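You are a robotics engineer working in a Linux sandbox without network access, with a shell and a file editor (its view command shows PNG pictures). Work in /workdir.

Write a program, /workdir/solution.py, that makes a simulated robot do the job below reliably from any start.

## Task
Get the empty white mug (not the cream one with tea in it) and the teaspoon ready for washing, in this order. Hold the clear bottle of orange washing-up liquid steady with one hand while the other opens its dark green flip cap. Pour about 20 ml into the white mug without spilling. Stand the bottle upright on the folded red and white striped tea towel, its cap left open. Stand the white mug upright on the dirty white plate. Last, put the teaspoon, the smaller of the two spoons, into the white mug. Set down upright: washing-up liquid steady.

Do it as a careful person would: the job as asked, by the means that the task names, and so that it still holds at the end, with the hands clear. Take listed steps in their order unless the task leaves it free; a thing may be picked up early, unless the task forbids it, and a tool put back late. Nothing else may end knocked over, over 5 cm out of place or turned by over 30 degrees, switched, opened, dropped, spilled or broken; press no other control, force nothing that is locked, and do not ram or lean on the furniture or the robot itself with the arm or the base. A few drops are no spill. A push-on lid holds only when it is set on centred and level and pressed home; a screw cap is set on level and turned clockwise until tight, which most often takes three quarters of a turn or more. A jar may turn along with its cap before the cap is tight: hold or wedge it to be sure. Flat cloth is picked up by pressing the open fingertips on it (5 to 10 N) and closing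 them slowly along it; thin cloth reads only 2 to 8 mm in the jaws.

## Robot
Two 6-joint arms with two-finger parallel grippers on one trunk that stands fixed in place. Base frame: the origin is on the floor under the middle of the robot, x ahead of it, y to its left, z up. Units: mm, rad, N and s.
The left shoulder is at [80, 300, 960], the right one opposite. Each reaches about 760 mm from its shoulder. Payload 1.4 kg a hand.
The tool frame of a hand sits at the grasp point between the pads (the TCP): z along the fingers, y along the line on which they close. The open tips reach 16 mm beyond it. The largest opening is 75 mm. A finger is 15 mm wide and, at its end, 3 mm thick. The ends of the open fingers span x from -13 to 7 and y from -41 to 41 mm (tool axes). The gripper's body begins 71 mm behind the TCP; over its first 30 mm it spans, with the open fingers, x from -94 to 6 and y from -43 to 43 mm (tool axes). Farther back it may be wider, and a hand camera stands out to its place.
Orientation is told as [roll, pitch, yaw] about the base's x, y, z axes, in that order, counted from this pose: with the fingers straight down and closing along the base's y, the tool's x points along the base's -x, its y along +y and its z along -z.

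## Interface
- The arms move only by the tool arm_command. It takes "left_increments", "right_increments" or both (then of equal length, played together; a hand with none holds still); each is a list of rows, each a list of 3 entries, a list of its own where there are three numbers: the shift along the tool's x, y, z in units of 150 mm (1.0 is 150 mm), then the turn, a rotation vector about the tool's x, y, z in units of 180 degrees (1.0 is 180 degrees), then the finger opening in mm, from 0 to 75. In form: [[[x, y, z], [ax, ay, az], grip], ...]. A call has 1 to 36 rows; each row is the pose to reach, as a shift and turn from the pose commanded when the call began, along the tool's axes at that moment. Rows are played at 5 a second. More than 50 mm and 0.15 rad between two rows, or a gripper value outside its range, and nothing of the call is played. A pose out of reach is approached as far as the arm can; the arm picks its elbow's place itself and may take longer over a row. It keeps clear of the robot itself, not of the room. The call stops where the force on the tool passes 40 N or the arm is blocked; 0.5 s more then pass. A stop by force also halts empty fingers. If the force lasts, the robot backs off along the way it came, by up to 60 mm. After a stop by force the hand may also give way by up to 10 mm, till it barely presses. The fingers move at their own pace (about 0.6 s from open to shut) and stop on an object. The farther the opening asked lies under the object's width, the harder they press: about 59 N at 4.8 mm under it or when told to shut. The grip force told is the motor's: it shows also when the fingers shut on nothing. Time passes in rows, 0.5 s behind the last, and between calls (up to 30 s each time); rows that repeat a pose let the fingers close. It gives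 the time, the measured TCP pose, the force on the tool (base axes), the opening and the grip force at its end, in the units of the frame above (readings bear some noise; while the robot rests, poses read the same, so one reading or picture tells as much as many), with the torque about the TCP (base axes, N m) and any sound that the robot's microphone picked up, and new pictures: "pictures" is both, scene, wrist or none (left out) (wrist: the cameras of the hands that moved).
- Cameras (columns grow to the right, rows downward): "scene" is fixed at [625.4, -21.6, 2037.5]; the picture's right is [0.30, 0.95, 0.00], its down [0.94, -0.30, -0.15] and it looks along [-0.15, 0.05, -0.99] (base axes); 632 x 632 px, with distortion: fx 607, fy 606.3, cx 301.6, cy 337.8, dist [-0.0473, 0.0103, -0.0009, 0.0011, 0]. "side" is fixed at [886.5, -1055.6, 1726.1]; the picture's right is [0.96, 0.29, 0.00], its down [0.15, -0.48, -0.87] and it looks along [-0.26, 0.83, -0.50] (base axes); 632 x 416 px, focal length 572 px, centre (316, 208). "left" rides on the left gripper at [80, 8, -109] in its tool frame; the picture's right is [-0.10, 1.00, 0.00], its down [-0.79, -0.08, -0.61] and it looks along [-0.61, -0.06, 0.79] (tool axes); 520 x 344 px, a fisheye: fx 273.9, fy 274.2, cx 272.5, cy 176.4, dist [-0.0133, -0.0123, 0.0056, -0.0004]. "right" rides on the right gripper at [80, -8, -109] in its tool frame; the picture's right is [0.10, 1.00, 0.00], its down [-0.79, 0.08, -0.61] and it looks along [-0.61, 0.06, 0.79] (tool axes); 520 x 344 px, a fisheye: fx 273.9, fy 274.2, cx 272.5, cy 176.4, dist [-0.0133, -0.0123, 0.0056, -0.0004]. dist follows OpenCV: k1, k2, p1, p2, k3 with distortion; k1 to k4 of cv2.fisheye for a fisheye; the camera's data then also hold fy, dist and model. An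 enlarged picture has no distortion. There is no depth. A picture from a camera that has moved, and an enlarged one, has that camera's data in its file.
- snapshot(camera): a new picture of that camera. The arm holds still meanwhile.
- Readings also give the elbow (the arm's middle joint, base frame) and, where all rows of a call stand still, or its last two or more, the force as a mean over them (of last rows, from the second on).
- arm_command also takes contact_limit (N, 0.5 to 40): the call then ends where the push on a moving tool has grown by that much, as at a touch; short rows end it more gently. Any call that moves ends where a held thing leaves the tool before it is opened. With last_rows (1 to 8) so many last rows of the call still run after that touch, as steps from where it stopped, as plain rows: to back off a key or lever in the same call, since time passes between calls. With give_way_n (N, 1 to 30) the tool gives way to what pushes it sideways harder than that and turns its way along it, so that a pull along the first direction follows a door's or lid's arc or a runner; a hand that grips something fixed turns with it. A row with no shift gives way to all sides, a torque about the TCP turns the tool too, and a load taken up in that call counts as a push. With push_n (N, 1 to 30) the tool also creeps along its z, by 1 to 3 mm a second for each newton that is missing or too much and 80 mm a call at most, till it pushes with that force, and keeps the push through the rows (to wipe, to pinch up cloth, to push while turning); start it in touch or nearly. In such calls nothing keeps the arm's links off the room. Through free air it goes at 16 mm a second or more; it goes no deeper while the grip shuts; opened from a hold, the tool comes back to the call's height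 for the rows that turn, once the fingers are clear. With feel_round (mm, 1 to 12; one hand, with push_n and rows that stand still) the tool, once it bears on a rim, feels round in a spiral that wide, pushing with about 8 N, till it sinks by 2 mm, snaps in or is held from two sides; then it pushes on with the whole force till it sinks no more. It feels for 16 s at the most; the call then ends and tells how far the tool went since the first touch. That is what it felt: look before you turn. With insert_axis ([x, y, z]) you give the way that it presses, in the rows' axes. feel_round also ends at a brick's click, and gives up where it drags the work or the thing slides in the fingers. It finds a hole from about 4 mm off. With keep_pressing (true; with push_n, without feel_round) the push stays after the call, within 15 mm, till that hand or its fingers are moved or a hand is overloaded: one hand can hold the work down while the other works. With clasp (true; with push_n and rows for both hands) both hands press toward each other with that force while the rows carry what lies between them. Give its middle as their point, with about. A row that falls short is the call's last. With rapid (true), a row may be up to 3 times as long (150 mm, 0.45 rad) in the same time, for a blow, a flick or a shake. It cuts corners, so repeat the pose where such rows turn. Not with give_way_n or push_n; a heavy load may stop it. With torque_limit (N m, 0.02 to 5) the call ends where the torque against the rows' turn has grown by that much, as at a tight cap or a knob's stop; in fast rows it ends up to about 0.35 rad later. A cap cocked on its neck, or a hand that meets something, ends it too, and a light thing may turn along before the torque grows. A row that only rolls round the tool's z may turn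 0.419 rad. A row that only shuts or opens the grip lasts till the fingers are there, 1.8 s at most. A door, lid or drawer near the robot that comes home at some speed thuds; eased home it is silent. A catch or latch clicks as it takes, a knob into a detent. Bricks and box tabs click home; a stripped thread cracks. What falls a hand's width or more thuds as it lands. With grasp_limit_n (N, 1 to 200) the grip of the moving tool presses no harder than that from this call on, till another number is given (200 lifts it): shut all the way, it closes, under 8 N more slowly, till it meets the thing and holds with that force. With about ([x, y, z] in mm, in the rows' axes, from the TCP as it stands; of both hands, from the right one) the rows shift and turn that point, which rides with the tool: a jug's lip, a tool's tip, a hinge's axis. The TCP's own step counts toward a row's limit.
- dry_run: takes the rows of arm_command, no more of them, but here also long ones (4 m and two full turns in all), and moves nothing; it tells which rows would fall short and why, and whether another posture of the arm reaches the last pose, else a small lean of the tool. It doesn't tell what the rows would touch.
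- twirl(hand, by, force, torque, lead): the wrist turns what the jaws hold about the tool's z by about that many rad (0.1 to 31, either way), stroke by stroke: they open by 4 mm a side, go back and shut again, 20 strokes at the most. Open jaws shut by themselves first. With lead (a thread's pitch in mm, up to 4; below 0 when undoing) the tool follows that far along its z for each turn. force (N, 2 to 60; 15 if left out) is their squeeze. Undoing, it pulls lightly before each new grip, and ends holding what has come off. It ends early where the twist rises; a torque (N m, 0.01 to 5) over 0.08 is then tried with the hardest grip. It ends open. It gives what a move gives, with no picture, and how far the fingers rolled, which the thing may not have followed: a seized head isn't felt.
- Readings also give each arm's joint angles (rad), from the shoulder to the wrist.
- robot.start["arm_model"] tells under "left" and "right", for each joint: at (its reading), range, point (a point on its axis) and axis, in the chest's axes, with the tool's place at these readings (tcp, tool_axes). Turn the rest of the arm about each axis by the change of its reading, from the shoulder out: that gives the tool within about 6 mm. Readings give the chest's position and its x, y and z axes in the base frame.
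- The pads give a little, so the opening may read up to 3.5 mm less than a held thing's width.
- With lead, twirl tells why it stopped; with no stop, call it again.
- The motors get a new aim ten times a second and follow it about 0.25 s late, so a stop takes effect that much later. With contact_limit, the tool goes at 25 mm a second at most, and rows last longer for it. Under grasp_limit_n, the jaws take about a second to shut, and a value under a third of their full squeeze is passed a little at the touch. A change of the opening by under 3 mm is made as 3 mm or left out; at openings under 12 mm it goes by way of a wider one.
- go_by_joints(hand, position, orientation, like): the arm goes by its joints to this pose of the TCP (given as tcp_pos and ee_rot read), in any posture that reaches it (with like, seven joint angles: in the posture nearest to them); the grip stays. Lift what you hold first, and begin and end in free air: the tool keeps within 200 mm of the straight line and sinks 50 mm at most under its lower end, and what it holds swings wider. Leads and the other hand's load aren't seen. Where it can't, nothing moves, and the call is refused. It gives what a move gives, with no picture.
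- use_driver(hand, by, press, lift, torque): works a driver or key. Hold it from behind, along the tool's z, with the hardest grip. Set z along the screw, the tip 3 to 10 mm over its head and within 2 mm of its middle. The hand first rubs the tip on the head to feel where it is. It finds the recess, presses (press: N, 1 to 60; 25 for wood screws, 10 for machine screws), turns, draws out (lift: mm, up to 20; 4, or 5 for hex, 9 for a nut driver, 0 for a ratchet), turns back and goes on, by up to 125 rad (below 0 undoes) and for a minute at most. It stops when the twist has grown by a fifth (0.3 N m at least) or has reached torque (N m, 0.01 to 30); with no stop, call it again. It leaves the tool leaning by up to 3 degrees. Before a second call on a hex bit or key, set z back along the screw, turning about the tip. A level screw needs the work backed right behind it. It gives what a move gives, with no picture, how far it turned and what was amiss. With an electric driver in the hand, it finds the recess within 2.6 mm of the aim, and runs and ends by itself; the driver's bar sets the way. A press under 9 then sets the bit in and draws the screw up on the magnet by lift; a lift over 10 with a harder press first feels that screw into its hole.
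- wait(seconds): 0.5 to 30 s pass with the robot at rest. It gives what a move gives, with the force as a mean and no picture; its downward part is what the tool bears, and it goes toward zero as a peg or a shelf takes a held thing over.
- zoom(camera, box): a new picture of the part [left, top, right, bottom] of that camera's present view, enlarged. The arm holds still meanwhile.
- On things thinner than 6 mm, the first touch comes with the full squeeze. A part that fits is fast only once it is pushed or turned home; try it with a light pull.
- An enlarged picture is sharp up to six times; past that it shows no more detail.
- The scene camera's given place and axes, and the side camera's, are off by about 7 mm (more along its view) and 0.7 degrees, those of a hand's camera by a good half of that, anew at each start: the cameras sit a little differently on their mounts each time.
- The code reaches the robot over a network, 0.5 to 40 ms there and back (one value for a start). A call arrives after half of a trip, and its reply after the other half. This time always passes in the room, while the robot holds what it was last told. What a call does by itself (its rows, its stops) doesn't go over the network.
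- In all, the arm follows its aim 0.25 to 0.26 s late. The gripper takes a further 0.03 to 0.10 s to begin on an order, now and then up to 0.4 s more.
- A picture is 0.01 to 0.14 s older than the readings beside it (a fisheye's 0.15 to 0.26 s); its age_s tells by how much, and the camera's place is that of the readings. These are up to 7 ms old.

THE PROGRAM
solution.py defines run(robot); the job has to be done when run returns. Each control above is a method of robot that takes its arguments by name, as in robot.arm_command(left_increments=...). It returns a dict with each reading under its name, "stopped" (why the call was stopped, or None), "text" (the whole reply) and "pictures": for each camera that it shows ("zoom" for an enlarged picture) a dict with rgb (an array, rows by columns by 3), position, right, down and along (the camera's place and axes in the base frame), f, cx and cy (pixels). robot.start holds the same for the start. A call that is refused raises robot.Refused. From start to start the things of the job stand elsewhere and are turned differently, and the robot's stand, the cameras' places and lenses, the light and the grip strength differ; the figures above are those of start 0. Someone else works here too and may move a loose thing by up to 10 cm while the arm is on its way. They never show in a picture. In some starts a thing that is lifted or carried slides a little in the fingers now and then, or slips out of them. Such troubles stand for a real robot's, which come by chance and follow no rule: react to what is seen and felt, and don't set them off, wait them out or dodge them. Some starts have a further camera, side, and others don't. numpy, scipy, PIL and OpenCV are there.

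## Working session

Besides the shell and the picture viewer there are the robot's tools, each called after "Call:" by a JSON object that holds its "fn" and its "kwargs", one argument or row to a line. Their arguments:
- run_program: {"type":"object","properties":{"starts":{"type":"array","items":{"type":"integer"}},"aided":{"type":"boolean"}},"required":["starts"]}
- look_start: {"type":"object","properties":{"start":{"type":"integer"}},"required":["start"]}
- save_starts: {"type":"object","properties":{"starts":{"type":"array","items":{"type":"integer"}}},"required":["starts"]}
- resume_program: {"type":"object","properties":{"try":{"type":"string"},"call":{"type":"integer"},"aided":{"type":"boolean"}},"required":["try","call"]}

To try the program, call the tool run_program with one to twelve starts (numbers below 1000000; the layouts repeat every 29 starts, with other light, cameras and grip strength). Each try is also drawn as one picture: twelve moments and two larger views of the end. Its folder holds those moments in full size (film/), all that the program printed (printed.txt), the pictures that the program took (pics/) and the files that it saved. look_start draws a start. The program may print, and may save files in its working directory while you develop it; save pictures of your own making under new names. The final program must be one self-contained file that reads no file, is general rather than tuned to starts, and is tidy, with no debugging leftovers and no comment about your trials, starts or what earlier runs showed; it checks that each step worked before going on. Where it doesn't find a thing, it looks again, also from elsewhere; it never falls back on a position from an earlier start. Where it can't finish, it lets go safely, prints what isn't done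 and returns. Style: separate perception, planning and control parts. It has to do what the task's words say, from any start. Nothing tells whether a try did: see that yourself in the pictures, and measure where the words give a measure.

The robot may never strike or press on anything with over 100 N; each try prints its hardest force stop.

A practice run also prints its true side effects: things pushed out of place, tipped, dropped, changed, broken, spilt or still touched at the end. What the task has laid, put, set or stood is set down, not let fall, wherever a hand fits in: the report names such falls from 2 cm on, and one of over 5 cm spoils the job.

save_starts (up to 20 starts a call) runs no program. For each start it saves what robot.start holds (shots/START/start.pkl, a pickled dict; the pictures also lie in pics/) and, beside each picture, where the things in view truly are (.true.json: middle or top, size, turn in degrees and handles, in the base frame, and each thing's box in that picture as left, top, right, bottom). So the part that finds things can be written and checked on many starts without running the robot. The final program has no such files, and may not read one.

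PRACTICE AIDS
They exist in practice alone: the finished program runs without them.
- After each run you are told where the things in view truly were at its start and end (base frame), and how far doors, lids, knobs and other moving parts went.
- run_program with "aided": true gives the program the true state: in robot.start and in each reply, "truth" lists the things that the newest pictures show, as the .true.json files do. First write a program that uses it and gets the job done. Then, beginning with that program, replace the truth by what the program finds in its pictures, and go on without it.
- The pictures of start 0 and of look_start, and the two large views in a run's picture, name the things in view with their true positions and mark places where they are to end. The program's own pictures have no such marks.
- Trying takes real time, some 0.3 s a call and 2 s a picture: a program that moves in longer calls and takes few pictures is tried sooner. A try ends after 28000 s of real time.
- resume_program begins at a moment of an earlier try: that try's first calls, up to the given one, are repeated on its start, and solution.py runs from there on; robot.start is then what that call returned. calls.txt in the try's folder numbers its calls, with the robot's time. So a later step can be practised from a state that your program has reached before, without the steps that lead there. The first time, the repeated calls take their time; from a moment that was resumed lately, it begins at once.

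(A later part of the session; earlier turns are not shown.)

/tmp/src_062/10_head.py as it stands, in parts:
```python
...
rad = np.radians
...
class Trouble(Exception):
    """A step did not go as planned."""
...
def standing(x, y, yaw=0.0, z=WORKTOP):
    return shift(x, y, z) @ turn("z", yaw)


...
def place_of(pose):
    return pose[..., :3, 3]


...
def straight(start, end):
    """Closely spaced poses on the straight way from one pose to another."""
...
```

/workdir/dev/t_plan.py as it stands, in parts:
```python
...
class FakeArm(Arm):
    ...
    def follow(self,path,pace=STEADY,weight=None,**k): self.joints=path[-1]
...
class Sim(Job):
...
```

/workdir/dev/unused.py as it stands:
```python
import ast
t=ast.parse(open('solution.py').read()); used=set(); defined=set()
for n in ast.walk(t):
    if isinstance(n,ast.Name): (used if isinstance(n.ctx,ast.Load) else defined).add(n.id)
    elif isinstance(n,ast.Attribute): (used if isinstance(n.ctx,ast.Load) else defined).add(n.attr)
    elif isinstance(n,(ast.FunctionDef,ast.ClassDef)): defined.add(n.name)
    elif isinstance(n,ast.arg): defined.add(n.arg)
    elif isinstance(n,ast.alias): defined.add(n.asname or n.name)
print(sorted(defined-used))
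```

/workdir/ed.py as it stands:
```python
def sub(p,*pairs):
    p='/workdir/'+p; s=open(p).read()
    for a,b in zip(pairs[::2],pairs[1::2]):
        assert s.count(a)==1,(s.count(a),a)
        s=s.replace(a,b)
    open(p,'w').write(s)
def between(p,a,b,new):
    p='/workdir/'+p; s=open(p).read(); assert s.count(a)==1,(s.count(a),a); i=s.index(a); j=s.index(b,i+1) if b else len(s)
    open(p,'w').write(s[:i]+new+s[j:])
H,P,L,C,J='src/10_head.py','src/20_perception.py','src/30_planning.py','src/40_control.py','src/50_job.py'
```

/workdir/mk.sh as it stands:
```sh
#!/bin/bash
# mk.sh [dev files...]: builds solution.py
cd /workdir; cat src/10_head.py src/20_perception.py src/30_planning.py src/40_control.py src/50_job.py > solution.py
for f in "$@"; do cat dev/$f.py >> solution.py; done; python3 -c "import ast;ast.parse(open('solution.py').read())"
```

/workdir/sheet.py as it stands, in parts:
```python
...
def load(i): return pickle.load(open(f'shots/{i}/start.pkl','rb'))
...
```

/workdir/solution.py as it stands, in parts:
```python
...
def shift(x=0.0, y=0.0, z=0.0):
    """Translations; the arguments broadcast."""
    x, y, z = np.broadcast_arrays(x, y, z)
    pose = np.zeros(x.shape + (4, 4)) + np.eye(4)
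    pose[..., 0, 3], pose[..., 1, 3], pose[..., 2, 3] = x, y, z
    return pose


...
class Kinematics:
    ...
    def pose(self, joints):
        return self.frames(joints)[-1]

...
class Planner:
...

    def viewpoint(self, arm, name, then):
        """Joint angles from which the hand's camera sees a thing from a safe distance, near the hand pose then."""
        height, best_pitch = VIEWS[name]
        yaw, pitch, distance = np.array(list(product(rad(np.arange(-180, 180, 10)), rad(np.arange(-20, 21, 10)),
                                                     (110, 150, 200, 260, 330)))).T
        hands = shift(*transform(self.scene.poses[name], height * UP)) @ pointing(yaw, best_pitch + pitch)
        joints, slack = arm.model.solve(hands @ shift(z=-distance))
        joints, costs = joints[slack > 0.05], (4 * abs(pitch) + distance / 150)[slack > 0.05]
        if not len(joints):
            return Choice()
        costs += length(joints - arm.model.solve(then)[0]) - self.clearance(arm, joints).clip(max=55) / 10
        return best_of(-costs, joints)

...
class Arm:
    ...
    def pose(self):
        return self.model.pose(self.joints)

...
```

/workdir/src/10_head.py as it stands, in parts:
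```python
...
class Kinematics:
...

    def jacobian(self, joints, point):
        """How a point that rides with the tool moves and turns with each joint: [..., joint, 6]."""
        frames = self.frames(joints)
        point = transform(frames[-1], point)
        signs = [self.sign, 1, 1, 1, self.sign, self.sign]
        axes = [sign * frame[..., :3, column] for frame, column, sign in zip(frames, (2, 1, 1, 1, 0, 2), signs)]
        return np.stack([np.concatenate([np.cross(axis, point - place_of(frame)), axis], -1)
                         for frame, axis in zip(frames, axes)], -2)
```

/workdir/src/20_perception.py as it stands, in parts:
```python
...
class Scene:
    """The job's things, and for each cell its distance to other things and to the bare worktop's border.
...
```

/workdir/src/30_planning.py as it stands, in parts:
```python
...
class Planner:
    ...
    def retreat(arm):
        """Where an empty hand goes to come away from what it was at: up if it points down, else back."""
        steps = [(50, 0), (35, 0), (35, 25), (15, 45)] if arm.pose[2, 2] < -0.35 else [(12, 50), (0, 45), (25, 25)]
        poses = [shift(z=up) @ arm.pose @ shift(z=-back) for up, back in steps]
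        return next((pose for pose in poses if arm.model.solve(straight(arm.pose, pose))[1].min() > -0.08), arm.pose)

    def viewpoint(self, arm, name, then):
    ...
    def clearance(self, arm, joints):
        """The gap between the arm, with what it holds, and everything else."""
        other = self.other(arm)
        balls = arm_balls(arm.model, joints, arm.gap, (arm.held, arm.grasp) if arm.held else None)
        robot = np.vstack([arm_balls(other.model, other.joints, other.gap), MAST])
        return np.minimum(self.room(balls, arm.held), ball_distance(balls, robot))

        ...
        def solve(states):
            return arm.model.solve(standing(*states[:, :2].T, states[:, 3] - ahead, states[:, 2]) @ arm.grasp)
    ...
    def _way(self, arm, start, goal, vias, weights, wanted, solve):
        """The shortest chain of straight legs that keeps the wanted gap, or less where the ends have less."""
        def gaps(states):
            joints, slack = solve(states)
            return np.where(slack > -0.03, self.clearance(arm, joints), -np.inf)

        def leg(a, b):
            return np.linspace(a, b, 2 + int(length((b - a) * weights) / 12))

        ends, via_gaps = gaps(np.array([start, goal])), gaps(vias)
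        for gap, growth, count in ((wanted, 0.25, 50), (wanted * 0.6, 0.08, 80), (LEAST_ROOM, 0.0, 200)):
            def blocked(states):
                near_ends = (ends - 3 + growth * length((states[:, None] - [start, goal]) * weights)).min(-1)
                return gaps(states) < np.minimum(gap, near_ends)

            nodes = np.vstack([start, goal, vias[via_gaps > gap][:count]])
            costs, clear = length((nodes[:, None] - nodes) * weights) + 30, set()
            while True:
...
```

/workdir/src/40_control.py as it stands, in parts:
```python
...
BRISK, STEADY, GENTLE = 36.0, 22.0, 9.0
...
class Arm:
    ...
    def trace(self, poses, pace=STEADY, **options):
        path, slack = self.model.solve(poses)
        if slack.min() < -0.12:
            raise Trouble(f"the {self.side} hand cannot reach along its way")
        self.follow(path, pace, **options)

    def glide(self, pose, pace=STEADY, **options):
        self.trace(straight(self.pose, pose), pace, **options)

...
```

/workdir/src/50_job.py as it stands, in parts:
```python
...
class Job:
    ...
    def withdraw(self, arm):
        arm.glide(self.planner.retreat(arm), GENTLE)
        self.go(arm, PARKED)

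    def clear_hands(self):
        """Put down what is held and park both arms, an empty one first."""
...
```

Call:
{"fn": "run_program", "kwargs": {
  "starts": [26,1,28],
  "aided": true
}}

```text
start 26: the program ran to its end; ended at 114 s after 85 calls; force stops 0; side effects: none; picture: runs/063_start26/film.png
truly, at the start (base frame, mm): washing-up liquid bottle middle [536.0, 84.0, 1007.0], turned 113.0 degrees; flip lid middle [537.0, 84.0, 1118.0], turned to -0.0 degrees (shut 0.0, open 150.0); mug middle [408.0, 258.0, 947.0], turned -147.0 degrees; folded tea towel middle [697.0, -6.0, 908.0], turned 158.0 degrees; side plate middle [448.0, -124.0, 910.0], turned -68.0 degrees; teaspoon middle [497.0, -314.0, 907.0], turned 150.0 degrees; cutlery drawer middle [559.0, 150.0, 754.0], slid to 0.0 (shut 0.0, open 400.0); tumbler middle [550.0, -570.0, 946.0], turned -90.0 degrees; food cupboard door middle [374.0, -351.0, 503.0], turned to 0.0 degrees (shut 0.0, open 100.0); mug middle [690.0, -370.0, 947.0], turned -125.0 degrees; mug middle [730.0, -210.0, 947.0], turned -70.0 degrees; spoon middle [705.0, 335.0, 909.0], turned -16.0 degrees; utensil drawer middle [558.0, 150.0, 600.0], slid to 0.0 (shut 0.0, open 400.0)
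truly, at the end (base frame, mm): washing-up liquid bottle middle [536.0, 84.0, 1007.0], turned 113.0 degrees; flip lid middle [537.0, 84.0, 1118.0], turned to -0.0 degrees (shut 0.0, open 150.0); mug middle [431.0, -123.0, 954.0], turned -148.0 degrees; folded tea towel middle [697.0, -6.0, 908.0], turned 158.0 degrees; side plate middle [448.0, -124.0, 910.0], turned -68.0 degrees; teaspoon middle [496.0, -120.0, 979.0], turned 167.0 degrees
truly, parts that move: flip lid turns from 0 (shut) to 150 (open) degrees: -0 at the start, -0 to -0 on the way, -0 at the end; cutlery drawer slides from 0 (shut) to 400 (open) mm: 0 at the start, 0 to 0 on the way, 0 at the end; food cupboard door turns from 0 (shut) to 100 (open) degrees: 0 at the start, 0 to 0 on the way, 0 at the end; utensil drawer slides from 0 (shut) to 400 (open) mm: 0 at the start, 0 to 0 on the way, 0 at the end; kettle switch turns from 0 (shut) to 14 (open) degrees: 0 at the start, 0 to 0 on the way, 0 at the end
[78] TROUBLE the spoon was let fall
Looking again, as the spoon was let fall.

start 1: the program ran to its end; ended at 449 s after 320 calls; force stops 0; side effects: none; picture: runs/063_start1/film.png
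truly, at the start (base frame, mm): washing-up liquid bottle middle [552.0, 100.0, 1007.0], turned 33.0 degrees; flip lid middle [553.0, 99.0, 1118.0], turned to -0.0 degrees (shut 0.0, open 150.0); mug middle [584.0, 368.0, 947.0], turned 82.0 degrees; folded tea towel middle [723.0, -13.0, 908.0], turned -165.0 degrees; side plate middle [500.0, -108.0, 910.0], turned 88.0 degrees; teaspoon middle [582.0, -306.0, 907.0], turned -173.0 degrees; cutlery drawer middle [609.0, 150.0, 754.0], slid to 0.0 (shut 0.0, open 400.0); tumbler middle [600.0, -570.0, 946.0], turned -90.0 degrees; food cupboard door middle [424.0, -351.0, 503.0], turned to 0.0 degrees (shut 0.0, open 100.0); utensil drawer middle [608.0, 150.0, 600.0], slid to 0.0 (shut 0.0, open 400.0)
truly, at the end (base frame, mm): washing-up liquid bottle middle [552.0, 100.0, 1007.0], turned 33.0 degrees; flip lid middle [553.0, 99.0, 1118.0], turned to -0.0 degrees (shut 0.0, open 150.0); mug middle [502.0, -93.0, 954.0], turned 80.0 degrees; folded tea towel middle [723.0, -13.0, 908.0], turned -165.0 degrees; side plate middle [501.0, -107.0, 910.0], turned 86.0 degrees; teaspoon middle [590.0, -144.0, 919.0], turned -177.0 degrees; mug middle [780.0, -210.0, 947.0], turned -70.0 degrees; mug middle [740.0, -370.0, 947.0], turned -125.0 degrees; kettle switch middle [903.0, -325.0, 938.0], turned to 0.0 degrees (shut 0.0, open 14.0); cutlery drawer middle [609.0, 150.0, 754.0], slid to 0.0 (shut 0.0, open 400.0); kettle base middle [1000.0, -270.0, 911.0], turned -90.0 degrees; kettle middle [1000.0, -301.0, 1014.0], turned -90.0 degrees; cereal bowl middle [815.0, 215.0, 934.0], turned -90.0 degrees; tumbler middle [600.0, -570.0, 946.0], turned -90.0 degrees; kettle lid middle [1001.0, -273.0, 1115.0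], turned to -0.0 degrees (shut 0.0, open 82.0)
truly, parts that move: flip lid turns from 0 (shut) to 150 (open) degrees: -0 at the start, -0 to -0 on the way, -0 at the end; cutlery drawer slides from 0 (shut) to 400 (open) mm: 0 at the start, 0 to 0 on the way, 0 at the end; food cupboard door turns from 0 (shut) to 100 (open) degrees: 0 at the start, 0 to 0 on the way, 0 at the end; utensil drawer slides from 0 (shut) to 400 (open) mm: 0 at the start, 0 to 0 on the way, 0 at the end; kettle switch turns from 0 (shut) to 14 (open) degrees: 0 at the start, 0 to 0 on the way, 0 at the end; kettle lid turns from 0 (shut) to 82 (open) degrees: -0 at the start, -0 to -0 on the way, -0 at the end
[118] TROUBLE the spoon was let fall
Looking again, as the spoon was let fall.
[169] TROUBLE the spoon was let fall
Looking again, as the spoon was let fall.
[213] TROUBLE the spoon was let fall
Looking again, as the spoon was let fall.
[252] TROUBLE the spoon was let fall
Looking again, as the spoon was let fall.
[288] TROUBLE the fingers missed the spoon
Looking again, as the fingers missed the spoon.
[317] TROUBLE the right hand cannot reach along its way
Looking again, as the right hand cannot reach along its way.
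[318] TROUBLE the right hand cannot reach along its way
Looking again, as the right hand cannot reach along its way.
[319] TROUBLE the right hand cannot reach along its way
Looking again, as the right hand cannot reach along its way.
[320] TROUBLE the right hand cannot reach along its way
The hands could not be cleared, as the right hand cannot reach along its way.
Not done: put the teaspoon into the mug

start 28: the program ran to its end; ended at 485 s after 329 calls; force stops 0; side effects: none; picture: runs/063_start28/film.png
truly, at the start (base frame, mm): washing-up liquid bottle middle [444.0, 179.0, 1007.0], turned 83.0 degrees; flip lid middle [445.0, 179.0, 1118.0], turned to -0.0 degrees (shut 0.0, open 150.0); mug middle [498.0, 360.0, 947.0], turned 118.0 degrees; folded tea towel middle [708.0, 32.0, 908.0], turned -176.0 degrees; side plate middle [468.0, -125.0, 910.0], turned 178.0 degrees; teaspoon middle [546.0, -293.0, 907.0], turned -7.0 degrees; cutlery drawer middle [609.0, 200.0, 754.0], slid to 0.0 (shut 0.0, open 400.0); tumbler middle [600.0, -520.0, 946.0], turned -90.0 degrees; food cupboard door middle [424.0, -301.0, 503.0], turned to 0.0 degrees (shut 0.0, open 100.0); utensil drawer middle [608.0, 200.0, 600.0], slid to 0.0 (shut 0.0, open 400.0); mug middle [740.0, -320.0, 947.0], turned -125.0 degrees
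truly, at the end (base frame, mm): washing-up liquid bottle middle [444.0, 179.0, 1007.0], turned 83.0 degrees; flip lid middle [445.0, 179.0, 1118.0], turned to -0.0 degrees (shut 0.0, open 150.0); mug middle [456.0, -105.0, 954.0], turned 118.0 degrees; folded tea towel middle [708.0, 32.0, 908.0], turned -176.0 degrees; side plate middle [468.0, -123.0, 910.0], turned -179.0 degrees; teaspoon middle [546.0, -150.0, 920.0], turned -148.0 degrees; mug middle [780.0, -160.0, 947.0], turned -70.0 degrees; mug middle [740.0, -320.0, 947.0], turned -125.0 degrees; kettle switch middle [903.0, -275.0, 938.0], turned to 0.0 degrees (shut 0.0, open 14.0); tumbler middle [600.0, -520.0, 946.0], turned -90.0 degrees; cutlery drawer middle [609.0, 200.0, 754.0], slid to 0.0 (shut 0.0, open 400.0); kettle base middle [1000.0, -220.0, 911.0], turned -90.0 degrees; kettle middle [1000.0, -251.0, 1014.0], turned -90.0 degrees
truly, parts that move: flip lid turns from 0 (shut) to 150 (open) degrees: -0 at the start, -0 to -0 on the way, -0 at the end; cutlery drawer slides from 0 (shut) to 400 (open) mm: 0 at the start, 0 to 0 on the way, 0 at the end; food cupboard door turns from 0 (shut) to 100 (open) degrees: 0 at the start, 0 to 0 on the way, 0 at the end; utensil drawer slides from 0 (shut) to 400 (open) mm: 0 at the start, 0 to 0 on the way, 0 at the end; kettle switch turns from 0 (shut) to 14 (open) degrees: 0 at the start, 0 to 0 on the way, 0 at the end; kettle lid turns from 0 (shut) to 82 (open) degrees: -0 at the start, -0 to -0 on the way, -0 at the end
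[84] TROUBLE the spoon was let fall
Looking again, as the spoon was let fall.
[105] NOTSEEN spoon (712,392,900,170) 0.30  [ 452 -183  914] y24.0 t176
[132] NOTSEEN spoon (712,392,900,170) 0.31  [ 452 -183  914] y24.0 t176
[161] TROUBLE the spoon was let fall
Looking again, as the spoon was let fall.
[201] TROUBLE the spoon was let fall
Looking again, as the spoon was let fall.
[222] NOTSEEN spoon (712,392,899,169) 0.30  [ 507 -158  914] y-160.0 t176
[252] NOTSEEN spoon (712,391,900,169) 0.30  [ 507 -158  914] y-160.0 t176
[286] TROUBLE the spoon was let fall
Looking again, as the spoon was let fall.
[325] TROUBLE the right hand cannot reach along its way
Looking again, as the right hand cannot reach along its way.
[326] TROUBLE the right hand cannot reach along its way
Looking again, as the right hand cannot reach along its way.
[327] TROUBLE the right hand cannot reach along its way
Looking again, as the right hand cannot reach along its way.
[328] TROUBLE the right hand cannot reach along its way
Looking again, as the right hand cannot reach along its way.
[329] TROUBLE the right hand cannot reach along its way
The hands could not be cleared, as the right hand cannot reach along its way.
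Not done: put the teaspoon into the mug
```

```bash
cd /workdir; for s in 1 28; do echo == $s; tail -n +12 runs/063_start$s/said.txt | grep -v "mouth change" | cut -c1-170; tail -12 runs/063_start$s/trace.txt | cut -c1-250; done; tail -5 runs/063_start26/said.txt
```

```text
== 1
[59 81s] note mug (509,-118,905,81) 0.78  [500 -94 954] y82.0 t0
[61 81s] SPOON r 214 err [-1.  -0.7  0. ] pitch 0 tilt 0 yaw -172 -173.0 0.70 plate@[ 500 -108  910] y88.0 t0
[78 109s] gripped right spoon  y6 p61 gap 5.2 miss [ 0.9 -1.6  5. ]
[80 111s] lifted spoon w 0.0 z 931.0 gap 5.2
[88 120s] set spoon (478,-326,900,125) miss [ 3.5  0.5 -3.5]
[96 127s] note spoon (479,-326,900,125) 0.74  [ 468 -320  907] y125.0 t0
[96 127s] SPOON r 214 err [-1.2 -0.2  0. ] pitch 0 tilt 0 yaw 125 125.0 0.74 plate@[ 500 -108  910] y88.0 t0
[112 151s] gripped right spoon  y-51 p78 gap 7.3 miss [-3.  -2.3  4.5]
[113 153s] lifted spoon w 0.0 z 932.0 gap 7.3
[117 159s] DROP at 80 z 1107
[118 159s] TROUBLE the spoon was let fall
[139 165s] note spoon (524,-193,910,144) 0.51  [ 512 -187  920] y144.0 t11
[139 165s] SPOON r 79 err [-1.1  0.1 -2.1] pitch -5 tilt 11 yaw 144 144.0 0.51 plate@[ 500 -108  910] y88.0 t0
[163 216s] gripped right spoon  y11 p67 gap 1.5 miss [ 4.1 -2.   5.9]
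[164 218s] lifted spoon w 0.0 z 942.0 gap 1.5
[168 224s] DROP at 95 z 1076
[169 224s] TROUBLE the spoon was let fall
[178 230s] note spoon (545,-194,911,160) 0.56  [ 533 -187  920] y161.0 t20
[178 230s] SPOON r 85 err [-1.3 -0.3 -1.9] pitch -5 tilt 20 yaw 160 161.0 0.56 plate@[ 500 -108  910] y88.0 t0
[205 277s] gripped right spoon  y40 p55 gap 1.9 miss [-2.4 -0.6 -0.8]
[207 280s] lifted spoon w 0.0 z 941.0 gap 1.9
[212 287s] DROP at 63 z 1171
[213 287s] TROUBLE the spoon was let fall
[223 292s] note spoon (576,-208,907,112) 0.63  [ 565 -203  915] y113.0 t9
[223 292s] SPOON r 115 err [-0.6  0.3 -0.1] pitch 5 tilt 9 yaw 112 113.0 0.63 plate@[ 500 -108  910] y88.0 t0
[246 334s] gripped right spoon  y6 p71 gap 2.1 miss [-0.4  4.9 -5. ]
[247 335s] lifted spoon w 0.0 z 938.0 gap 2.1
[251 344s] DROP at 90 z 1109
[252 344s] TROUBLE the spoon was let fall
[264 351s] note spoon (602,-154,908,-175) 0.54  [ 591 -146  919] y-173.0 t9
[264 351s] SPOON r 98 err [-1.8 -1.7 -3.1] pitch -1 tilt 9 yaw -175 -173.0 0.54 plate@[ 500 -108  910] y88.0 t0
[288 399s] TROUBLE the fingers missed the spoon
[297 406s] SPOON r 96 err [-1.8 -0.5 -2.4] pitch -4 tilt 7 yaw -176 -177.0 0.50 plate@[ 501 -107  910] y86.0 t0
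[317 446s] TROUBLE the right hand cannot reach along its way
[318 447s] TROUBLE the right hand cannot reach along its way
[319 448s] TROUBLE the right hand cannot reach along its way
[320 449s] TROUBLE the right hand cannot reach along its way
[320 449s] cpu 95
302 423.3 r 9 go<look_at<calibrate<run<run at [ 449.6 -136.  1090.5] y30 p59 lag [-2.9  2.3 -1.8] [ 0.4 -0.7  1.5 -0.7 -0.1 -0. ] q [21 20 57 71 85 -6] w 0.0 b [ 0.1  0.1  0.5 -0.1  0.2  0.2] F [-4.1 -2.3 -1.5] gap 39.9  
303 424.0 r H go<look_at<calibrate<run<run<<module> at [ 448.  -134.8 1089.1] y30 p59 lag [-1.3  1.1 -0.3] [ 0.1 -0.6  0.9 -0.6 -0.1 -0. ] q [22 20 57 71 85 -6] w 0.0 b [ 0.1  0.1  0.5 -0.1  0.2  0.2] F [2.8 1.5 2.8] gap 39.9  
306 427.7 r 9 go<calibrate<run<run<<module> at [ 323.1 -302.2 1176.4] y0 p21 lag [-0.4 -0.  -1.4] [-0.1 -0.3  0.5 -0.3 -0.1  0.1] q [  0 -40 109  42  90   0] w 0.0 b [-0.  -0.5  1.  -0.6  0.2  0.3] F [ 0.9 -2.7 -0.3] gap 39.9  
308 432.5 r 3 fingers<grip<hold<put_spoon_in<run<run at [ 323.1 -302.2 1176.4] y0 p21 lag [-0.4 -0.  -1.4] [-0.1 -0.3  0.5 -0.3 -0.1  0.1] q [  0 -40 109  42  90   0] w 0.0 b [ 0.1 -0.1  0.5 -0.2 -0.1  0. ] F [ 0.1 -1.5  1.2] gap 27.1  
309 434.8 r 9 go<look_at<grip<hold at [ 477.9 -184.1 1067.8] y20 p57 lag [ 2.   3.6 -2. ] [ 0.3  0.9 -0.8  0.2 -0.2 -0. ] q [14 18 65 63 86 -3] w 0.0 b [ 0.1 -0.1  0.5 -0.2 -0.1  0. ] F [ 1.9 -0.5  2.1] gap 27.1  
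312 438.5 r 10 go<grip<hold<put_spoon_in at [ 628.4 -152.5  960.2] y45 p47 lag [ -2.5   3.  -14.7] [ 0.2  0.5  2.  -1.  -0.4  0.1] q [ 6 57 32 54 64 18] w 0.0 b [ 0.1  0.1  0.1 -0.3  0.   0.2] F [ 2.4 -0.2  3.1] gap 27.1  
313 439.3 r H go<grip<hold<put_spoon_in<run at [ 626.2 -152.7  952.2] y45 p48 lag [-0.4  3.2 -6.8] [ 0.2  0.9 -0.3  0.  -0.4  0.1] q [ 6 57 34 53 64 18] w 0.0 b [ 0.1  0.1  0.1 -0.3  0.   0.2] F [-1.1 -0.4  0.1] gap 27.1  
316 443.1 r 11 settle<grip<hold<put_spoon_in<run<run at [ 629.5 -149.3  947. ] y47 p49 lag [-1.9 -0.   1.3] [ 0.1  1.4 -3.4  2.4  0.2 -0.1] q [ 6 66 17 63 64 18] w 0.0 b [ 0.   0.3  0.1  0.1 -0.  -0. ] F [3.7 1.1 0.7] gap 27.1  
317 445.8 r 11 settle<grip<hold<put_spoon_in<run<run at [ 628.  -149.3  953.4] y46 p49 lag [-1.5 -0.2 -3.8] [-0.   2.6 -4.6  2.8 -0.1 -0.1] q [ 6 65 17 63 65 18] w 0.0 b [ 0.   0.8 -1.4  1.2  0.1 -0.1] F [-4.7 -1.4 -0.9] gap 27.1  
318 446.9 r 3 fingers<clear_hands<run<run<<module><_run_code<_run_module_as_main at [ 625.8 -149.5  945.9] y47 p50 lag [0.7 0.  3.7] [-0.   1.  -2.8  1.2 -0.1 -0.1] q [ 6 67 15 65 65 18] w 0.0 b [ 0.   1.4 -1.4  1.4 -0.  -0.1] F [1.3 0.6 0. ] gap 27.
319 448.0 r 3 fingers<clear_hands<run<run<<module><_run_code<_run_module_as_main at [ 625.8 -149.5  945.9] y47 p50 lag [0.7 0.  3.7] [-0.   1.  -2.8  1.2 -0.1 -0.1] q [ 6 67 15 65 65 18] w 0.0 b [ 0.   1.4 -1.4  1.4 -0.  -0.1] F [ 1.6  0.6 -1.5] gap 
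320 449.1 r 3 fingers<clear_hands<give_up<run<run<<module><_run_code at [ 625.7 -149.5  945.6] y47 p50 lag [0.9 0.1 4. ] [-0.   1.  -2.8  1.2 -0.1 -0.1] q [ 6 67 15 65 65 18] w 0.0 b [ 0.   1.4 -1.4  1.4 -0.  -0.1] F [2.2 0.5 0. ] gap 27.1  
== 28
[58 77s] note mug (462,-123,905,115) 0.82  [ 457 -106  954] y116.0 t0
[60 77s] SPOON r 185 err [1.8 3.  0. ] pitch 0 tilt 0 yaw -6 -7.0 0.68 plate@[ 468 -125  910] y178.0 t0
[78 104s] gripped right spoon  y-6 p52 gap 7.5 miss [0.8 0.1 4.8]
[79 106s] lifted spoon w 0.0 z 931.0 gap 7.5
[83 112s] DROP at 100 z 1103
[84 112s] TROUBLE the spoon was let fall
[105 118s] NOTSEEN spoon (712,392,900,170) 0.30  [ 452 -183  914] y24.0 t176
[124 176s] note spoon (451,-187,911,23) 0.60  [ 452 -183  914] y24.0 t176
[132 180s] NOTSEEN spoon (712,392,900,170) 0.31  [ 452 -183  914] y24.0 t176
[132 180s] SPOON r 60 err [ 2.6 -1.   4.3] pitch -6 tilt 176 yaw 23 24.0 0.60 plate@[ 468 -125  910] y178.0 t0
[148 213s] sight right spoon 0.36 [-0.7  1.6 -4. ] [-1.3  1.   1.6] sd [4.8 4.6 3.6] chi 2
[155 222s] gripped right spoon  y23 p51 gap 8.5 miss [-3.1  0.2 -0.3]
[156 223s] lifted spoon w 0.0 z 941.0 gap 8.5
[160 230s] DROP at 103 z 1183
[161 230s] TROUBLE the spoon was let fall
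[171 236s] note spoon (463,-254,911,93) 0.54  [ 466 -253  919] y94.0 t19
[171 236s] SPOON r 130 err [ 0.9  0.7 -1. ] pitch 8 tilt 19 yaw 93 94.0 0.54 plate@[ 468 -123  910] y-180.0 t0
[195 281s] gripped right spoon  y91 p84 gap 7.9 miss [-1.8  1.3  4.7]
[196 283s] lifted spoon w 0.0 z 940.0 gap 7.8
[200 291s] DROP at 87 z 1122
[201 291s] TROUBLE the spoon was let fall
[222 296s] NOTSEEN spoon (712,392,899,169) 0.30  [ 507 -158  914] y-160.0 t176
[244 361s] note spoon (505,-168,911,-160) 0.70  [ 507 -158  914] y-160.0 t176
[252 366s] NOTSEEN spoon (712,391,900,169) 0.30  [ 507 -158  914] y-160.0 t176
[252 366s] SPOON r 52 err [-0.  -7.3  4.3] pitch -6 tilt 176 yaw -160 -160.0 0.70 plate@[ 468 -123  910] y-180.0 t0
[280 420s] gripped right spoon  y21 p64 gap 8.6 miss [-1.3  1.5 -1.9]
[281 422s] lifted spoon w 0.0 z 943.0 gap 8.6
[285 428s] DROP at 99 z 1064
[286 428s] TROUBLE the spoon was let fall
[307 434s] note spoon (509,-168,911,-152) 0.45  [ 546 -150  920] y-148.0 t20
[307 434s] SPOON r 82 err [-34.5 -15.5  -1.7] pitch -6 tilt 20 yaw -152 -148.0 0.45 plate@[ 468 -123  910] y-179.0 t0
[321 476s] sight right spoon 0.60 [23.2  8.8 12.9] [ 0.2 -2.9  5.3] sd [6.2 5.6 4. ] chi 26
[325 480s] TROUBLE the right hand cannot reach along its way
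[326 482s] TROUBLE the right hand cannot reach along its way
[327 483s] TROUBLE the right hand cannot reach along its way
[328 484s] TROUBLE the right hand cannot reach along its way
[329 485s] TROUBLE the right hand cannot reach along its way
[329 485s] cpu 156
311 464.6 l 14 go<calibrate<run<run<<module> at [ 325.9  300.2 1182.2] y0 p21 lag [-1.4  0.4 -2.5] [-0.5 -0.7  1.  -0.5 -0.7 -0.3] q [  0 -39 108  42  90   0] w 0.0 b [ 0.   0.3 -0.3 -0.2  0.2  0.1] F [ 0.6 -2.   2.7] gap 32.2  
312 466.8 r 8 go<look_at<calibrate<run<run at [ 415.3 -145.2 1094.7] y30 p57 lag [ 0.4  1.6 -1.2] [ 0.1  0.8 -0.9  0.7 -0.2 -0.2] q [22 10 69 68 85 -6] w 0.0 b [-0.1 -0.1 -0.1  0.2 -0.  -0. ] F [-1.9 -2.  -1.7] gap 26.7  
315 470.1 r 8 go<calibrate<run<run<<module> at [ 321.3 -303.6 1178.9] y0 p21 lag [ 1.4  1.3 -0.2] [ 0.4 -0.3  0.7 -1.   0.3  0.5] q [  0 -40 108  43  90   0] w 0.0 b [-0.1  0.1 -0.3  0.2  0.   0.1] F [0.2 1.7 4.1] gap 26.7  
317 471.6 r 3 fingers<grip<hold<put_spoon_in<run<run at [ 322. -303. 1180.] y0 p21 lag [ 0.7  0.7 -1.2] [ 0.3 -0.3  0.7 -0.7  0.3  0.4] q [  0 -40 108  43  90   0] w 0.0 b [ 0.3  0.2 -0.  -0.1 -0.   0.1] F [0.6 0.3 2.4] gap 16.6  
318 474.3 r 11 go<look_at<grip<hold at [ 470.  -213.9 1050.3] y49 p65 lag [ 1.   3.1 -0.5] [ 0.3  1.1 -1.7  1.1 -0.1  0. ] q [  9  26  55  78  74 -38] w 0.0 b [ 0.3  0.2 -0.  -0.1 -0.   0.1] F [-0.2  0.2  0.6] gap 16.6  
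319 475.0 r H go<look_at<grip<hold<put_spoon_in at [ 470.9 -213.8 1052.2] y49 p65 lag [ 0.1  3.  -2.3] [ 0.3  0.6 -0.4  0.3 -0.1  0. ] q [  9  26  54  79  74 -38] w 0.0 b [ 0.3  0.2 -0.  -0.1 -0.   0.1] F [-5.6 -1.  -4.6] gap 16.6  
322 478.7 r 10 go<grip<hold<put_spoon_in at [ 573.1 -134.3  973.9] y31 p63 lag [ 1.7 -1.5 -3.2] [-0.2  3.9 -7.2  3.6 -0.1 -0.2] q [ 17  57  20  75  83 -14] w 0.0 b [ 0.2  0.1  0.  -0.2  0.1  0.3] F [-5.9 -2.4 -1.3] gap 16.6  
323 479.5 r H go<grip<hold<put_spoon_in<run at [ 575.  -134.8  976.1] y31 p62 lag [-0.1 -1.  -5.4] [-0.1  3.5 -6.   3.3 -0.  -0.1] q [ 16  58  19  75  83 -14] w 0.0 b [ 0.2  0.1  0.  -0.2  0.1  0.3] F [-3.8 -1.6 -1.1] gap 16.6  
326 481.7 r 3 fingers<clear_hands<run<run<<module><_run_code<_run_module_as_main at [ 575.  -134.9  976.1] y31 p62 lag [-0.2 -0.8 -5.4] [-0.1  3.5 -6.   3.3 -0.1 -0.1] q [ 16  58  19  75  83 -14] w 0.0 b [-0.1  1.4 -1.4  1.3 -0.1 -0.1] F [-3.3 -1.3 -
327 482.8 r 3 fingers<clear_hands<run<run<<module><_run_code<_run_module_as_main at [ 575.  -134.9  976.1] y31 p62 lag [-0.2 -0.8 -5.4] [-0.1  3.5 -6.   3.3 -0.1 -0.1] q [ 16  58  19  75  83 -14] w 0.0 b [-0.1  1.4 -1.4  1.3 -0.1 -0.1] F [-2.6 -1.7 -
328 483.9 r 3 fingers<clear_hands<run<run<<module><_run_code<_run_module_as_main at [ 575.  -134.9  975.1] y31 p62 lag [-0.2 -0.9 -4.4] [-0.1  3.4 -6.   3.3 -0.1 -0.1] q [ 16  58  19  75  83 -14] w 0.0 b [-0.1  1.4 -1.4  1.3 -0.1 -0.1] F [-3.3 -1.6 -
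329 485.1 r 3 fingers<clear_hands<give_up<run<run<<module><_run_code at [ 575.  -134.9  975.1] y31 p62 lag [-0.2 -0.9 -4.4] [-0.1  3.4 -6.   3.3 -0.1 -0.1] q [ 16  58  19  75  83 -14] w 0.0 b [-0.1  1.4 -1.4  1.3 -0.1 -0.1] F [-2.6 -0.8  0.2] gap 16.
[73 98s] lifted spoon w 0.0 z 931.0 gap 7.4
[77 104s] DROP at 75 z 1192
[78 104s] TROUBLE the spoon was let fall
[85 110s] mouth change 0.129
[85 110s] cpu 24
```

```bash
cd /workdir; export PYTHONPATH=$PYTHONPATH:.:dev; cat > /tmp/e3.py <<'E'
from ed import *
sub(H,'''    def jacobian(self''','''    def reaches(self, poses, least_slack):
        """Whether a run of tool poses keeps this slack or, if it begins with less, comes to have it."""
        slack = self.solve(poses)[1]
        return slack[-1] > least_slack and slack.min() > min(least_slack, slack[0] - 0.02)

    def jacobian(self''')
sub(C,'''        path, slack = self.model.solve(poses)
        if slack.min() < -0.12:
            raise Trouble(f"the {self.side} hand cannot reach along its way")
        self.follow(path, pace, **options)
''','''        if not self.model.reaches(poses, -0.12):
            raise Trouble(f"the {self.side} hand cannot reach along its way")
        self.follow(self.model.solve(poses)[0], pace, **options)
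''')
sub(L,'''        """Where an empty hand goes to come away from what it was at: up if it points down, else back."""
''','''        """Where an empty hand can go to come away from what it was at: up if it points down, else back."""
''','''        return next((pose for pose in poses if arm.model.solve(straight(arm.pose, pose))[1].min() > -0.08), arm.pose)
''','''        return next((pose for pose in poses if arm.model.reaches(straight(arm.pose, pose), -0.08)), None)
''','''            return np.where(slack > -0.03, self.clearance(arm, joints), -np.inf)
''','''            return np.where(slack > least_slack, self.clearance(arm, joints), -np.inf)
''','''        ends, via_gaps = gaps(''','''        least_slack = min(*solve(np.array([start, goal]))[1], 0) - 0.03
        ends, via_gaps = gaps(''')
sub(J,'''        arm.glide(self.planner.retreat(arm), GENTLE)
''','''        if (away := self.planner.retreat(arm)) is not None:
            arm.glide(away, GENTLE)
''')
E
python3 /tmp/e3.py
cat > dev/t_fc.py <<'E'
exec(open('dev/t_plan.py').read().split("if __name__")[0])
for s,q,m in ((1,[6,67,15,65,65,18],(509,-118,81)),(28,[16,58,19,75,83,-14],(462,-123,115)),(28,[16,60,14,78,83,-14],(462,-123,115)),(26,[-5,55,31,88,94,20],(443,-115,-153))):
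    P,c,b,off=pickle.load(open(f'runs/063_start{s}/scene.pkl','rb')); sc=Scene(dict(P),clutter=c,bare=b)
    sc.poses['mug']=standing(*m[:2],rad(m[2]),906); j=Sim(sc,off); a=j.arms[1]; a.joints=rad(q); a.gap=27.; a.opening=27.
    r=j.planner.retreat(a); print(a.model.solve(a.pose)[1], None if r is None else place_of(r-a.pose)); j.clear_hands(); print(np.degrees(a.joints))
E
python3 dev/t_fc.py; (python3 dev/t_plan.py $(seq 0 2 28) > /tmp/o1 2>&1 & python3 dev/t_plan.py $(seq 1 2 28) > /tmp/o2 2>&1; wait); cat /tmp/o1 /tmp/o2 | cut -c1-260
```

```text
-0.19840061220081076 None
[  0.   -40.11 108.86  42.97  90.     0.  ]
-0.12858744212107617 None
[  0.   -40.11 108.86  42.97  90.     0.  ]
-0.21585390472075258 None
[  0.   -40.11 108.86  42.97  90.     0.  ]
0.00011025824499033554 None
[  0.   -40.11 108.86  42.97  90.     0.  ]
0  L:b y-10 p20 r0 NECK at(604,172,-137) R:b y42 p0 r0 [2.1] at(514,82,-88) [1.8] [1.7] ON-18| L:m y-46 p40 r0 [2.8] ON-7| R:s y12 p80 r0 x-36 s0 IN lean10 h12 y0 p0 r0 [2.0] 6s
2  R:b y74 p0 r0 [1.9] at(502,112,88) [1.7] [2.0] ON-12| L:m y-49 p39 r0 [2.7] ON-7| R:s y-23 p63 r0 x4 s0 at(472,-284,131) R:s y-48 p80 r0 x-36 s0 IN lean10 h12 y0 p0 r0 [2.0] 7s
4  L:b y2 p0 r0 [1.8] at(502,64,-76) [1.5] [2.0] ON-12| L:m y-30 p40 r0 [2.6] ON-7| R:s y-35 p79 r0 x-36 s0 IN lean10 h12 y0 p0 r0 [2.0] 6s
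6  L:b y-10 p0 r0 [2.5] at(394,16,-70) [1.6] at(490,250,20) R:b y20 p0 r0 [2.7] ON-0| L:m y-77 p29 r0 [2.7] ON-8| R:s y21 p72 r0 x-36 s0 IN lean20 h12 y0 p2 r0 [1.4] 6s
8  L:b y-31 p0 r0 [1.8] at(436,-224,-98) [1.1] [2.5] ON-1| L:m y-28 p50 r0 [2.6] ON-6| R:s y22 p54 r0 x-36 s0 IN lean10 h12 y-23 p31 r-168 [1.7] 4s
10  L:b y-15 p0 r0 at(508,88,5) R:b y5 p0 r0 [2.0] at(508,46,89) [1.4] [1.8] ON-12| L:m y-21 p39 r0 [2.7] ON-7| R:s y-19 p72 r0 x-36 s0 IN lean20 h12 y0 p2 r0 [1.5] 9s
12  L:b y16 p0 r0 [2.1] at(508,-32,-83) [1.4] at(532,220,18) R:b y18 p0 r0 [1.6] ON-18| L:m y-16 p29 r0 at(514,-8,-115) R:m y34 p49 r0 [2.8] ON-6| R:s y-13 p54 r0 x4 s0 at(496,-446,101) R:s y-78 p72 r0 x-36 s0 IN lean20 h12 y44 p2 r0 [1.5] 10s
14  R:b y46 p0 r0 [2.3] at(436,112,-89) [1.7] [2.4] ON-6| L:m y-32 p49 r0 at(484,-38,-151) R:m y18 p59 r0 [2.8] ON-5| R:s y-7 p79 r0 x-36 s0 IN lean10 h12 y0 p0 r0 [2.0] 5s
16  R:b y73 p0 r0 [2.3] [1.7] [2.2] ON-12| L:m y-46 p29 r0 [2.6] ON-8| R:s y55 p54 r-15 x4 s-9 at(472,-332,81) R:s y-98 p88 r0 x-36 s0 IN lean0 h1 y0 p-2 r0 [2.4] 7s
18  R:b y-23 p0 r0 [1.4] at(520,-194,66) [2.0] [2.5] ON-1| R:m y-6 p29 r0 [2.5] ON-8| R:s y-54 p55 r0 x-36 s0 IN lean10 h12 y0 p45 r180 [1.7] 4s
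Traceback (most recent call last):
  File "/workdir/dev/t_plan.py", line 60, in <module>
    sc,off=scene_of(i%100)
           ~~~~~~~~^^^^^^^
  File "/workdir/dev/t_plan.py", line 6, in scene_of
    P,c,b,off=pickle.load(open(f'scenes/sc{i}.pkl','rb'))
                          ~~~~^^^^^^^^^^^^^^^^^^^^^^^^^^
FileNotFoundError: [Errno 2] No such file or directory: 'scenes/sc20.pkl'
1  L:b y-70 p20 r0 NECK at(550,40,119) L:b y-60 p0 r0 [2.2] at(466,46,102) [1.7] [2.7] ON-0| L:m y-45 p39 r0 [2.5] ON-7| R:s y7 p64 r0 x4 s0 at(472,-350,124) R:s y-55 p79 r0 x-36 s0 IN lean10 h12 y0 p0 r0 [2.0] 11s
3  L:b y-31 p0 r0 [2.1] at(478,100,120) [1.6] [2.1] ON-12| L:m y-24 p40 r0 [2.5] ON-7| R:s y-12 p63 r0 x4 s0 at(460,-290,-64) R:s y115 p88 r0 x-36 s0 IN lean0 h1 y15 p-2 r0 [2.4] 6s
5  R:b y-5 p0 r0 NECK at(526,112,122) L:b y-57 p0 r0 [2.3] at(460,52,105) [1.7] [2.8] ON-0| L:m y-37 p29 r0 [2.5] ON-8| R:s y14 p55 r0 x-36 s0 IN lean10 h12 y-39 p41 r-170 [1.7] 10s
7  R:b y89 p0 r0 NECK at(484,178,-135) R:b y44 p0 r0 [2.2] at(526,148,-90) at(526,148,-174) L:b y5 p0 r0 [1.8] [2.6] ON-3| L:m y-45 p39 r0 [2.7] ON-7| R:s y-2 p54 r0 x-36 s0 IN lean10 h12 y-23 p31 r-168 [1.4] 7s
9  L:b y-65 p19 r0 NECK at(580,142,119) L:b y-50 p0 r0 [2.3] at(520,94,108) [2.0] [2.4] ON-9| L:m y-36 p29 r0 [2.6] ON-8| R:s y-30 p72 r0 x-36 s0 IN lean20 h12 y0 p2 r0 [1.5] 6s
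11  R:b y34 p0 r0 [2.0] at(508,106,78) [1.7] [1.5] ON-18| L:m y-63 p49 r0 at(502,10,53) R:m y43 p49 r0 [2.8] ON-6| R:s y10 p54 r-15 x4 s-9 at(502,-332,125) R:s y-54 p72 r0 x-36 s0 IN lean20 h12 y44 p2 r0 [1.5] 7s
13  R:b y70 p0 r0 at(484,142,10) L:b y10 p0 r0 [2.3] at(460,28,-80) [1.5] [2.4] ON-6| L:m y-38 p29 r0 [2.7] ON-8| R:s y-51 p76 r42 x4 s9 at(454,-404,68) R:s y-111 p88 r0 x-36 s0 IN lean0 h1 y0 p-2 r0 [2.4] 15s
15  R:b y0 p0 r0 [1.8] at(586,70,77) at(592,100,11) L:b y11 p0 r0 [1.7] [1.7] ON-18| L:m y-57 p40 r0 [2.7] ON-7| R:s y-30 p63 r0 x4 s0 at(448,-326,101) R:s y-78 p88 r0 x-36 s0 IN lean10 h12 y44 p7 r0 [2.4] 8s
17  R:b y40 p0 r0 [2.0] at(520,124,85) [1.7] [2.5] ON-0| L:m y-28 p30 r0 [2.6] ON-8| R:s y-68 p54 r15 x4 s9 at(472,-452,82) R:s y-97 p88 r0 x-36 s0 IN lean0 h1 y15 p-2 r0 [2.4] 8s
19  L:b y38 p0 r0 [2.2] at(430,34,-74) [1.3] [2.0] ON-12| L:m y-42 p29 r0 [2.6] ON-8| R:s y-65 p62 r19 x4 s9 at(418,-368,-86) R:s y93 p88 r0 x-36 s0 IN lean0 h1 y0 p-2 r0 [2.4] 9s
Traceback (most recent call last):
  File "/workdir/dev/t_plan.py", line 60, in <module>
    sc,off=scene_of(i%100)
           ~~~~~~~~^^^^^^^
  File "/workdir/dev/t_plan.py", line 6, in scene_of
    P,c,b,off=pickle.load(open(f'scenes/sc{i}.pkl','rb'))
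                          ~~~~^^^^^^^^^^^^^^^^^^^^^^^^^^
FileNotFoundError: [Errno 2] No such file or directory: 'scenes/sc21.pkl'
```

```bash
cd /workdir; export PYTHONPATH=$PYTHONPATH:.:dev; cat > /tmp/e4.py <<'E'
from ed import *
between(H,'    def reaches(self','    def jacobian(self','')
sub(C,'''        if not self.model.reaches(poses, -0.12):
            raise Trouble(f"the {self.side} hand cannot reach along its way")
        self.follow(self.model.solve(poses)[0], pace, **options)
''','''        path, slack = self.model.solve(poses)
        if slack.min() < -0.12:
            raise Trouble(f"the {self.side} hand cannot reach along its way")
        self.follow(path, pace, **options)
''')
between(L,'        """Where an empty hand can go to come','    def viewpoint(','''        """The joint path on which an empty hand comes away from what it was at: up if it points down, else back.
        At the end of its reach it is raised from the shoulder."""
        steps = [(50, 0), (35, 0), (35, 25), (15, 45)] if arm.pose[2, 2] < -0.35 else [(12, 50), (0, 45), (25, 25)]
        for up, back in steps:
            path, slack = arm.model.solve(straight(arm.pose, shift(z=up) @ arm.pose @ shift(z=-back)))
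            if slack[-1] > -0.08 and slack.min() > min(-0.08, slack[0] - 0.02):
                return path
        return np.linspace(arm.joints, arm.joints - [0, 0.09, 0, 0, 0, 0], 8)

''')
sub(J,'''        if (away := self.planner.retreat(arm)) is not None:
            arm.glide(away, GENTLE)
''','''        arm.follow(self.planner.retreat(arm), GENTLE)
''')
sub('dev/t_fc.py','None if r is None else place_of(r-a.pose)','place_of(a.model.pose(r[-1])-a.pose)')
E
python3 /tmp/e4.py; python3 dev/t_fc.py; python3 dev/t_plan.py 0 8 | cut -c1-200; ./mk.sh; python3 dev/unused.py; awk 'length>120' solution.py; wc -l solution.py; cp solution.py /tmp/solution_064.py; rm -rf /tmp/src_064; cp -r src /tmp/src_064
```

```text
-0.19840061220081076 [-1.4  -0.15 50.52]
[  0.   -40.11 108.86  42.97  90.     0.  ]
-0.12858744212107617 [-3.88 -1.11 47.05]
[  0.   -40.11 108.86  42.97  90.     0.  ]
-0.21585390472075258 [-4.2 -1.2 46.9]
[  0.   -40.11 108.86  42.97  90.     0.  ]
0.00011025824499033554 [-0.38  0.03 39.67]
[  0.   -40.11 108.86  42.97  90.     0.  ]
0  L:b y-10 p20 r0 NECK at(604,172,-137) R:b y42 p0 r0 [2.1] at(514,82,-88) [1.8] [1.7] ON-18| L:m y-46 p40 r0 [2.8] ON-7| R:s y12 p80 r0 x-36 s0 IN lean10 h12 y0 p0 r0 [2.0] 5s
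8  L:b y-31 p0 r0 [1.8] at(436,-224,-98) [1.1] [2.5] ON-1| L:m y-28 p50 r0 [2.6] ON-6| R:s y22 p54 r0 x-36 s0 IN lean10 h12 y-23 p31 r-168 [1.7] 4s
['_', '__bool__', '__init__']
1970 solution.py
```

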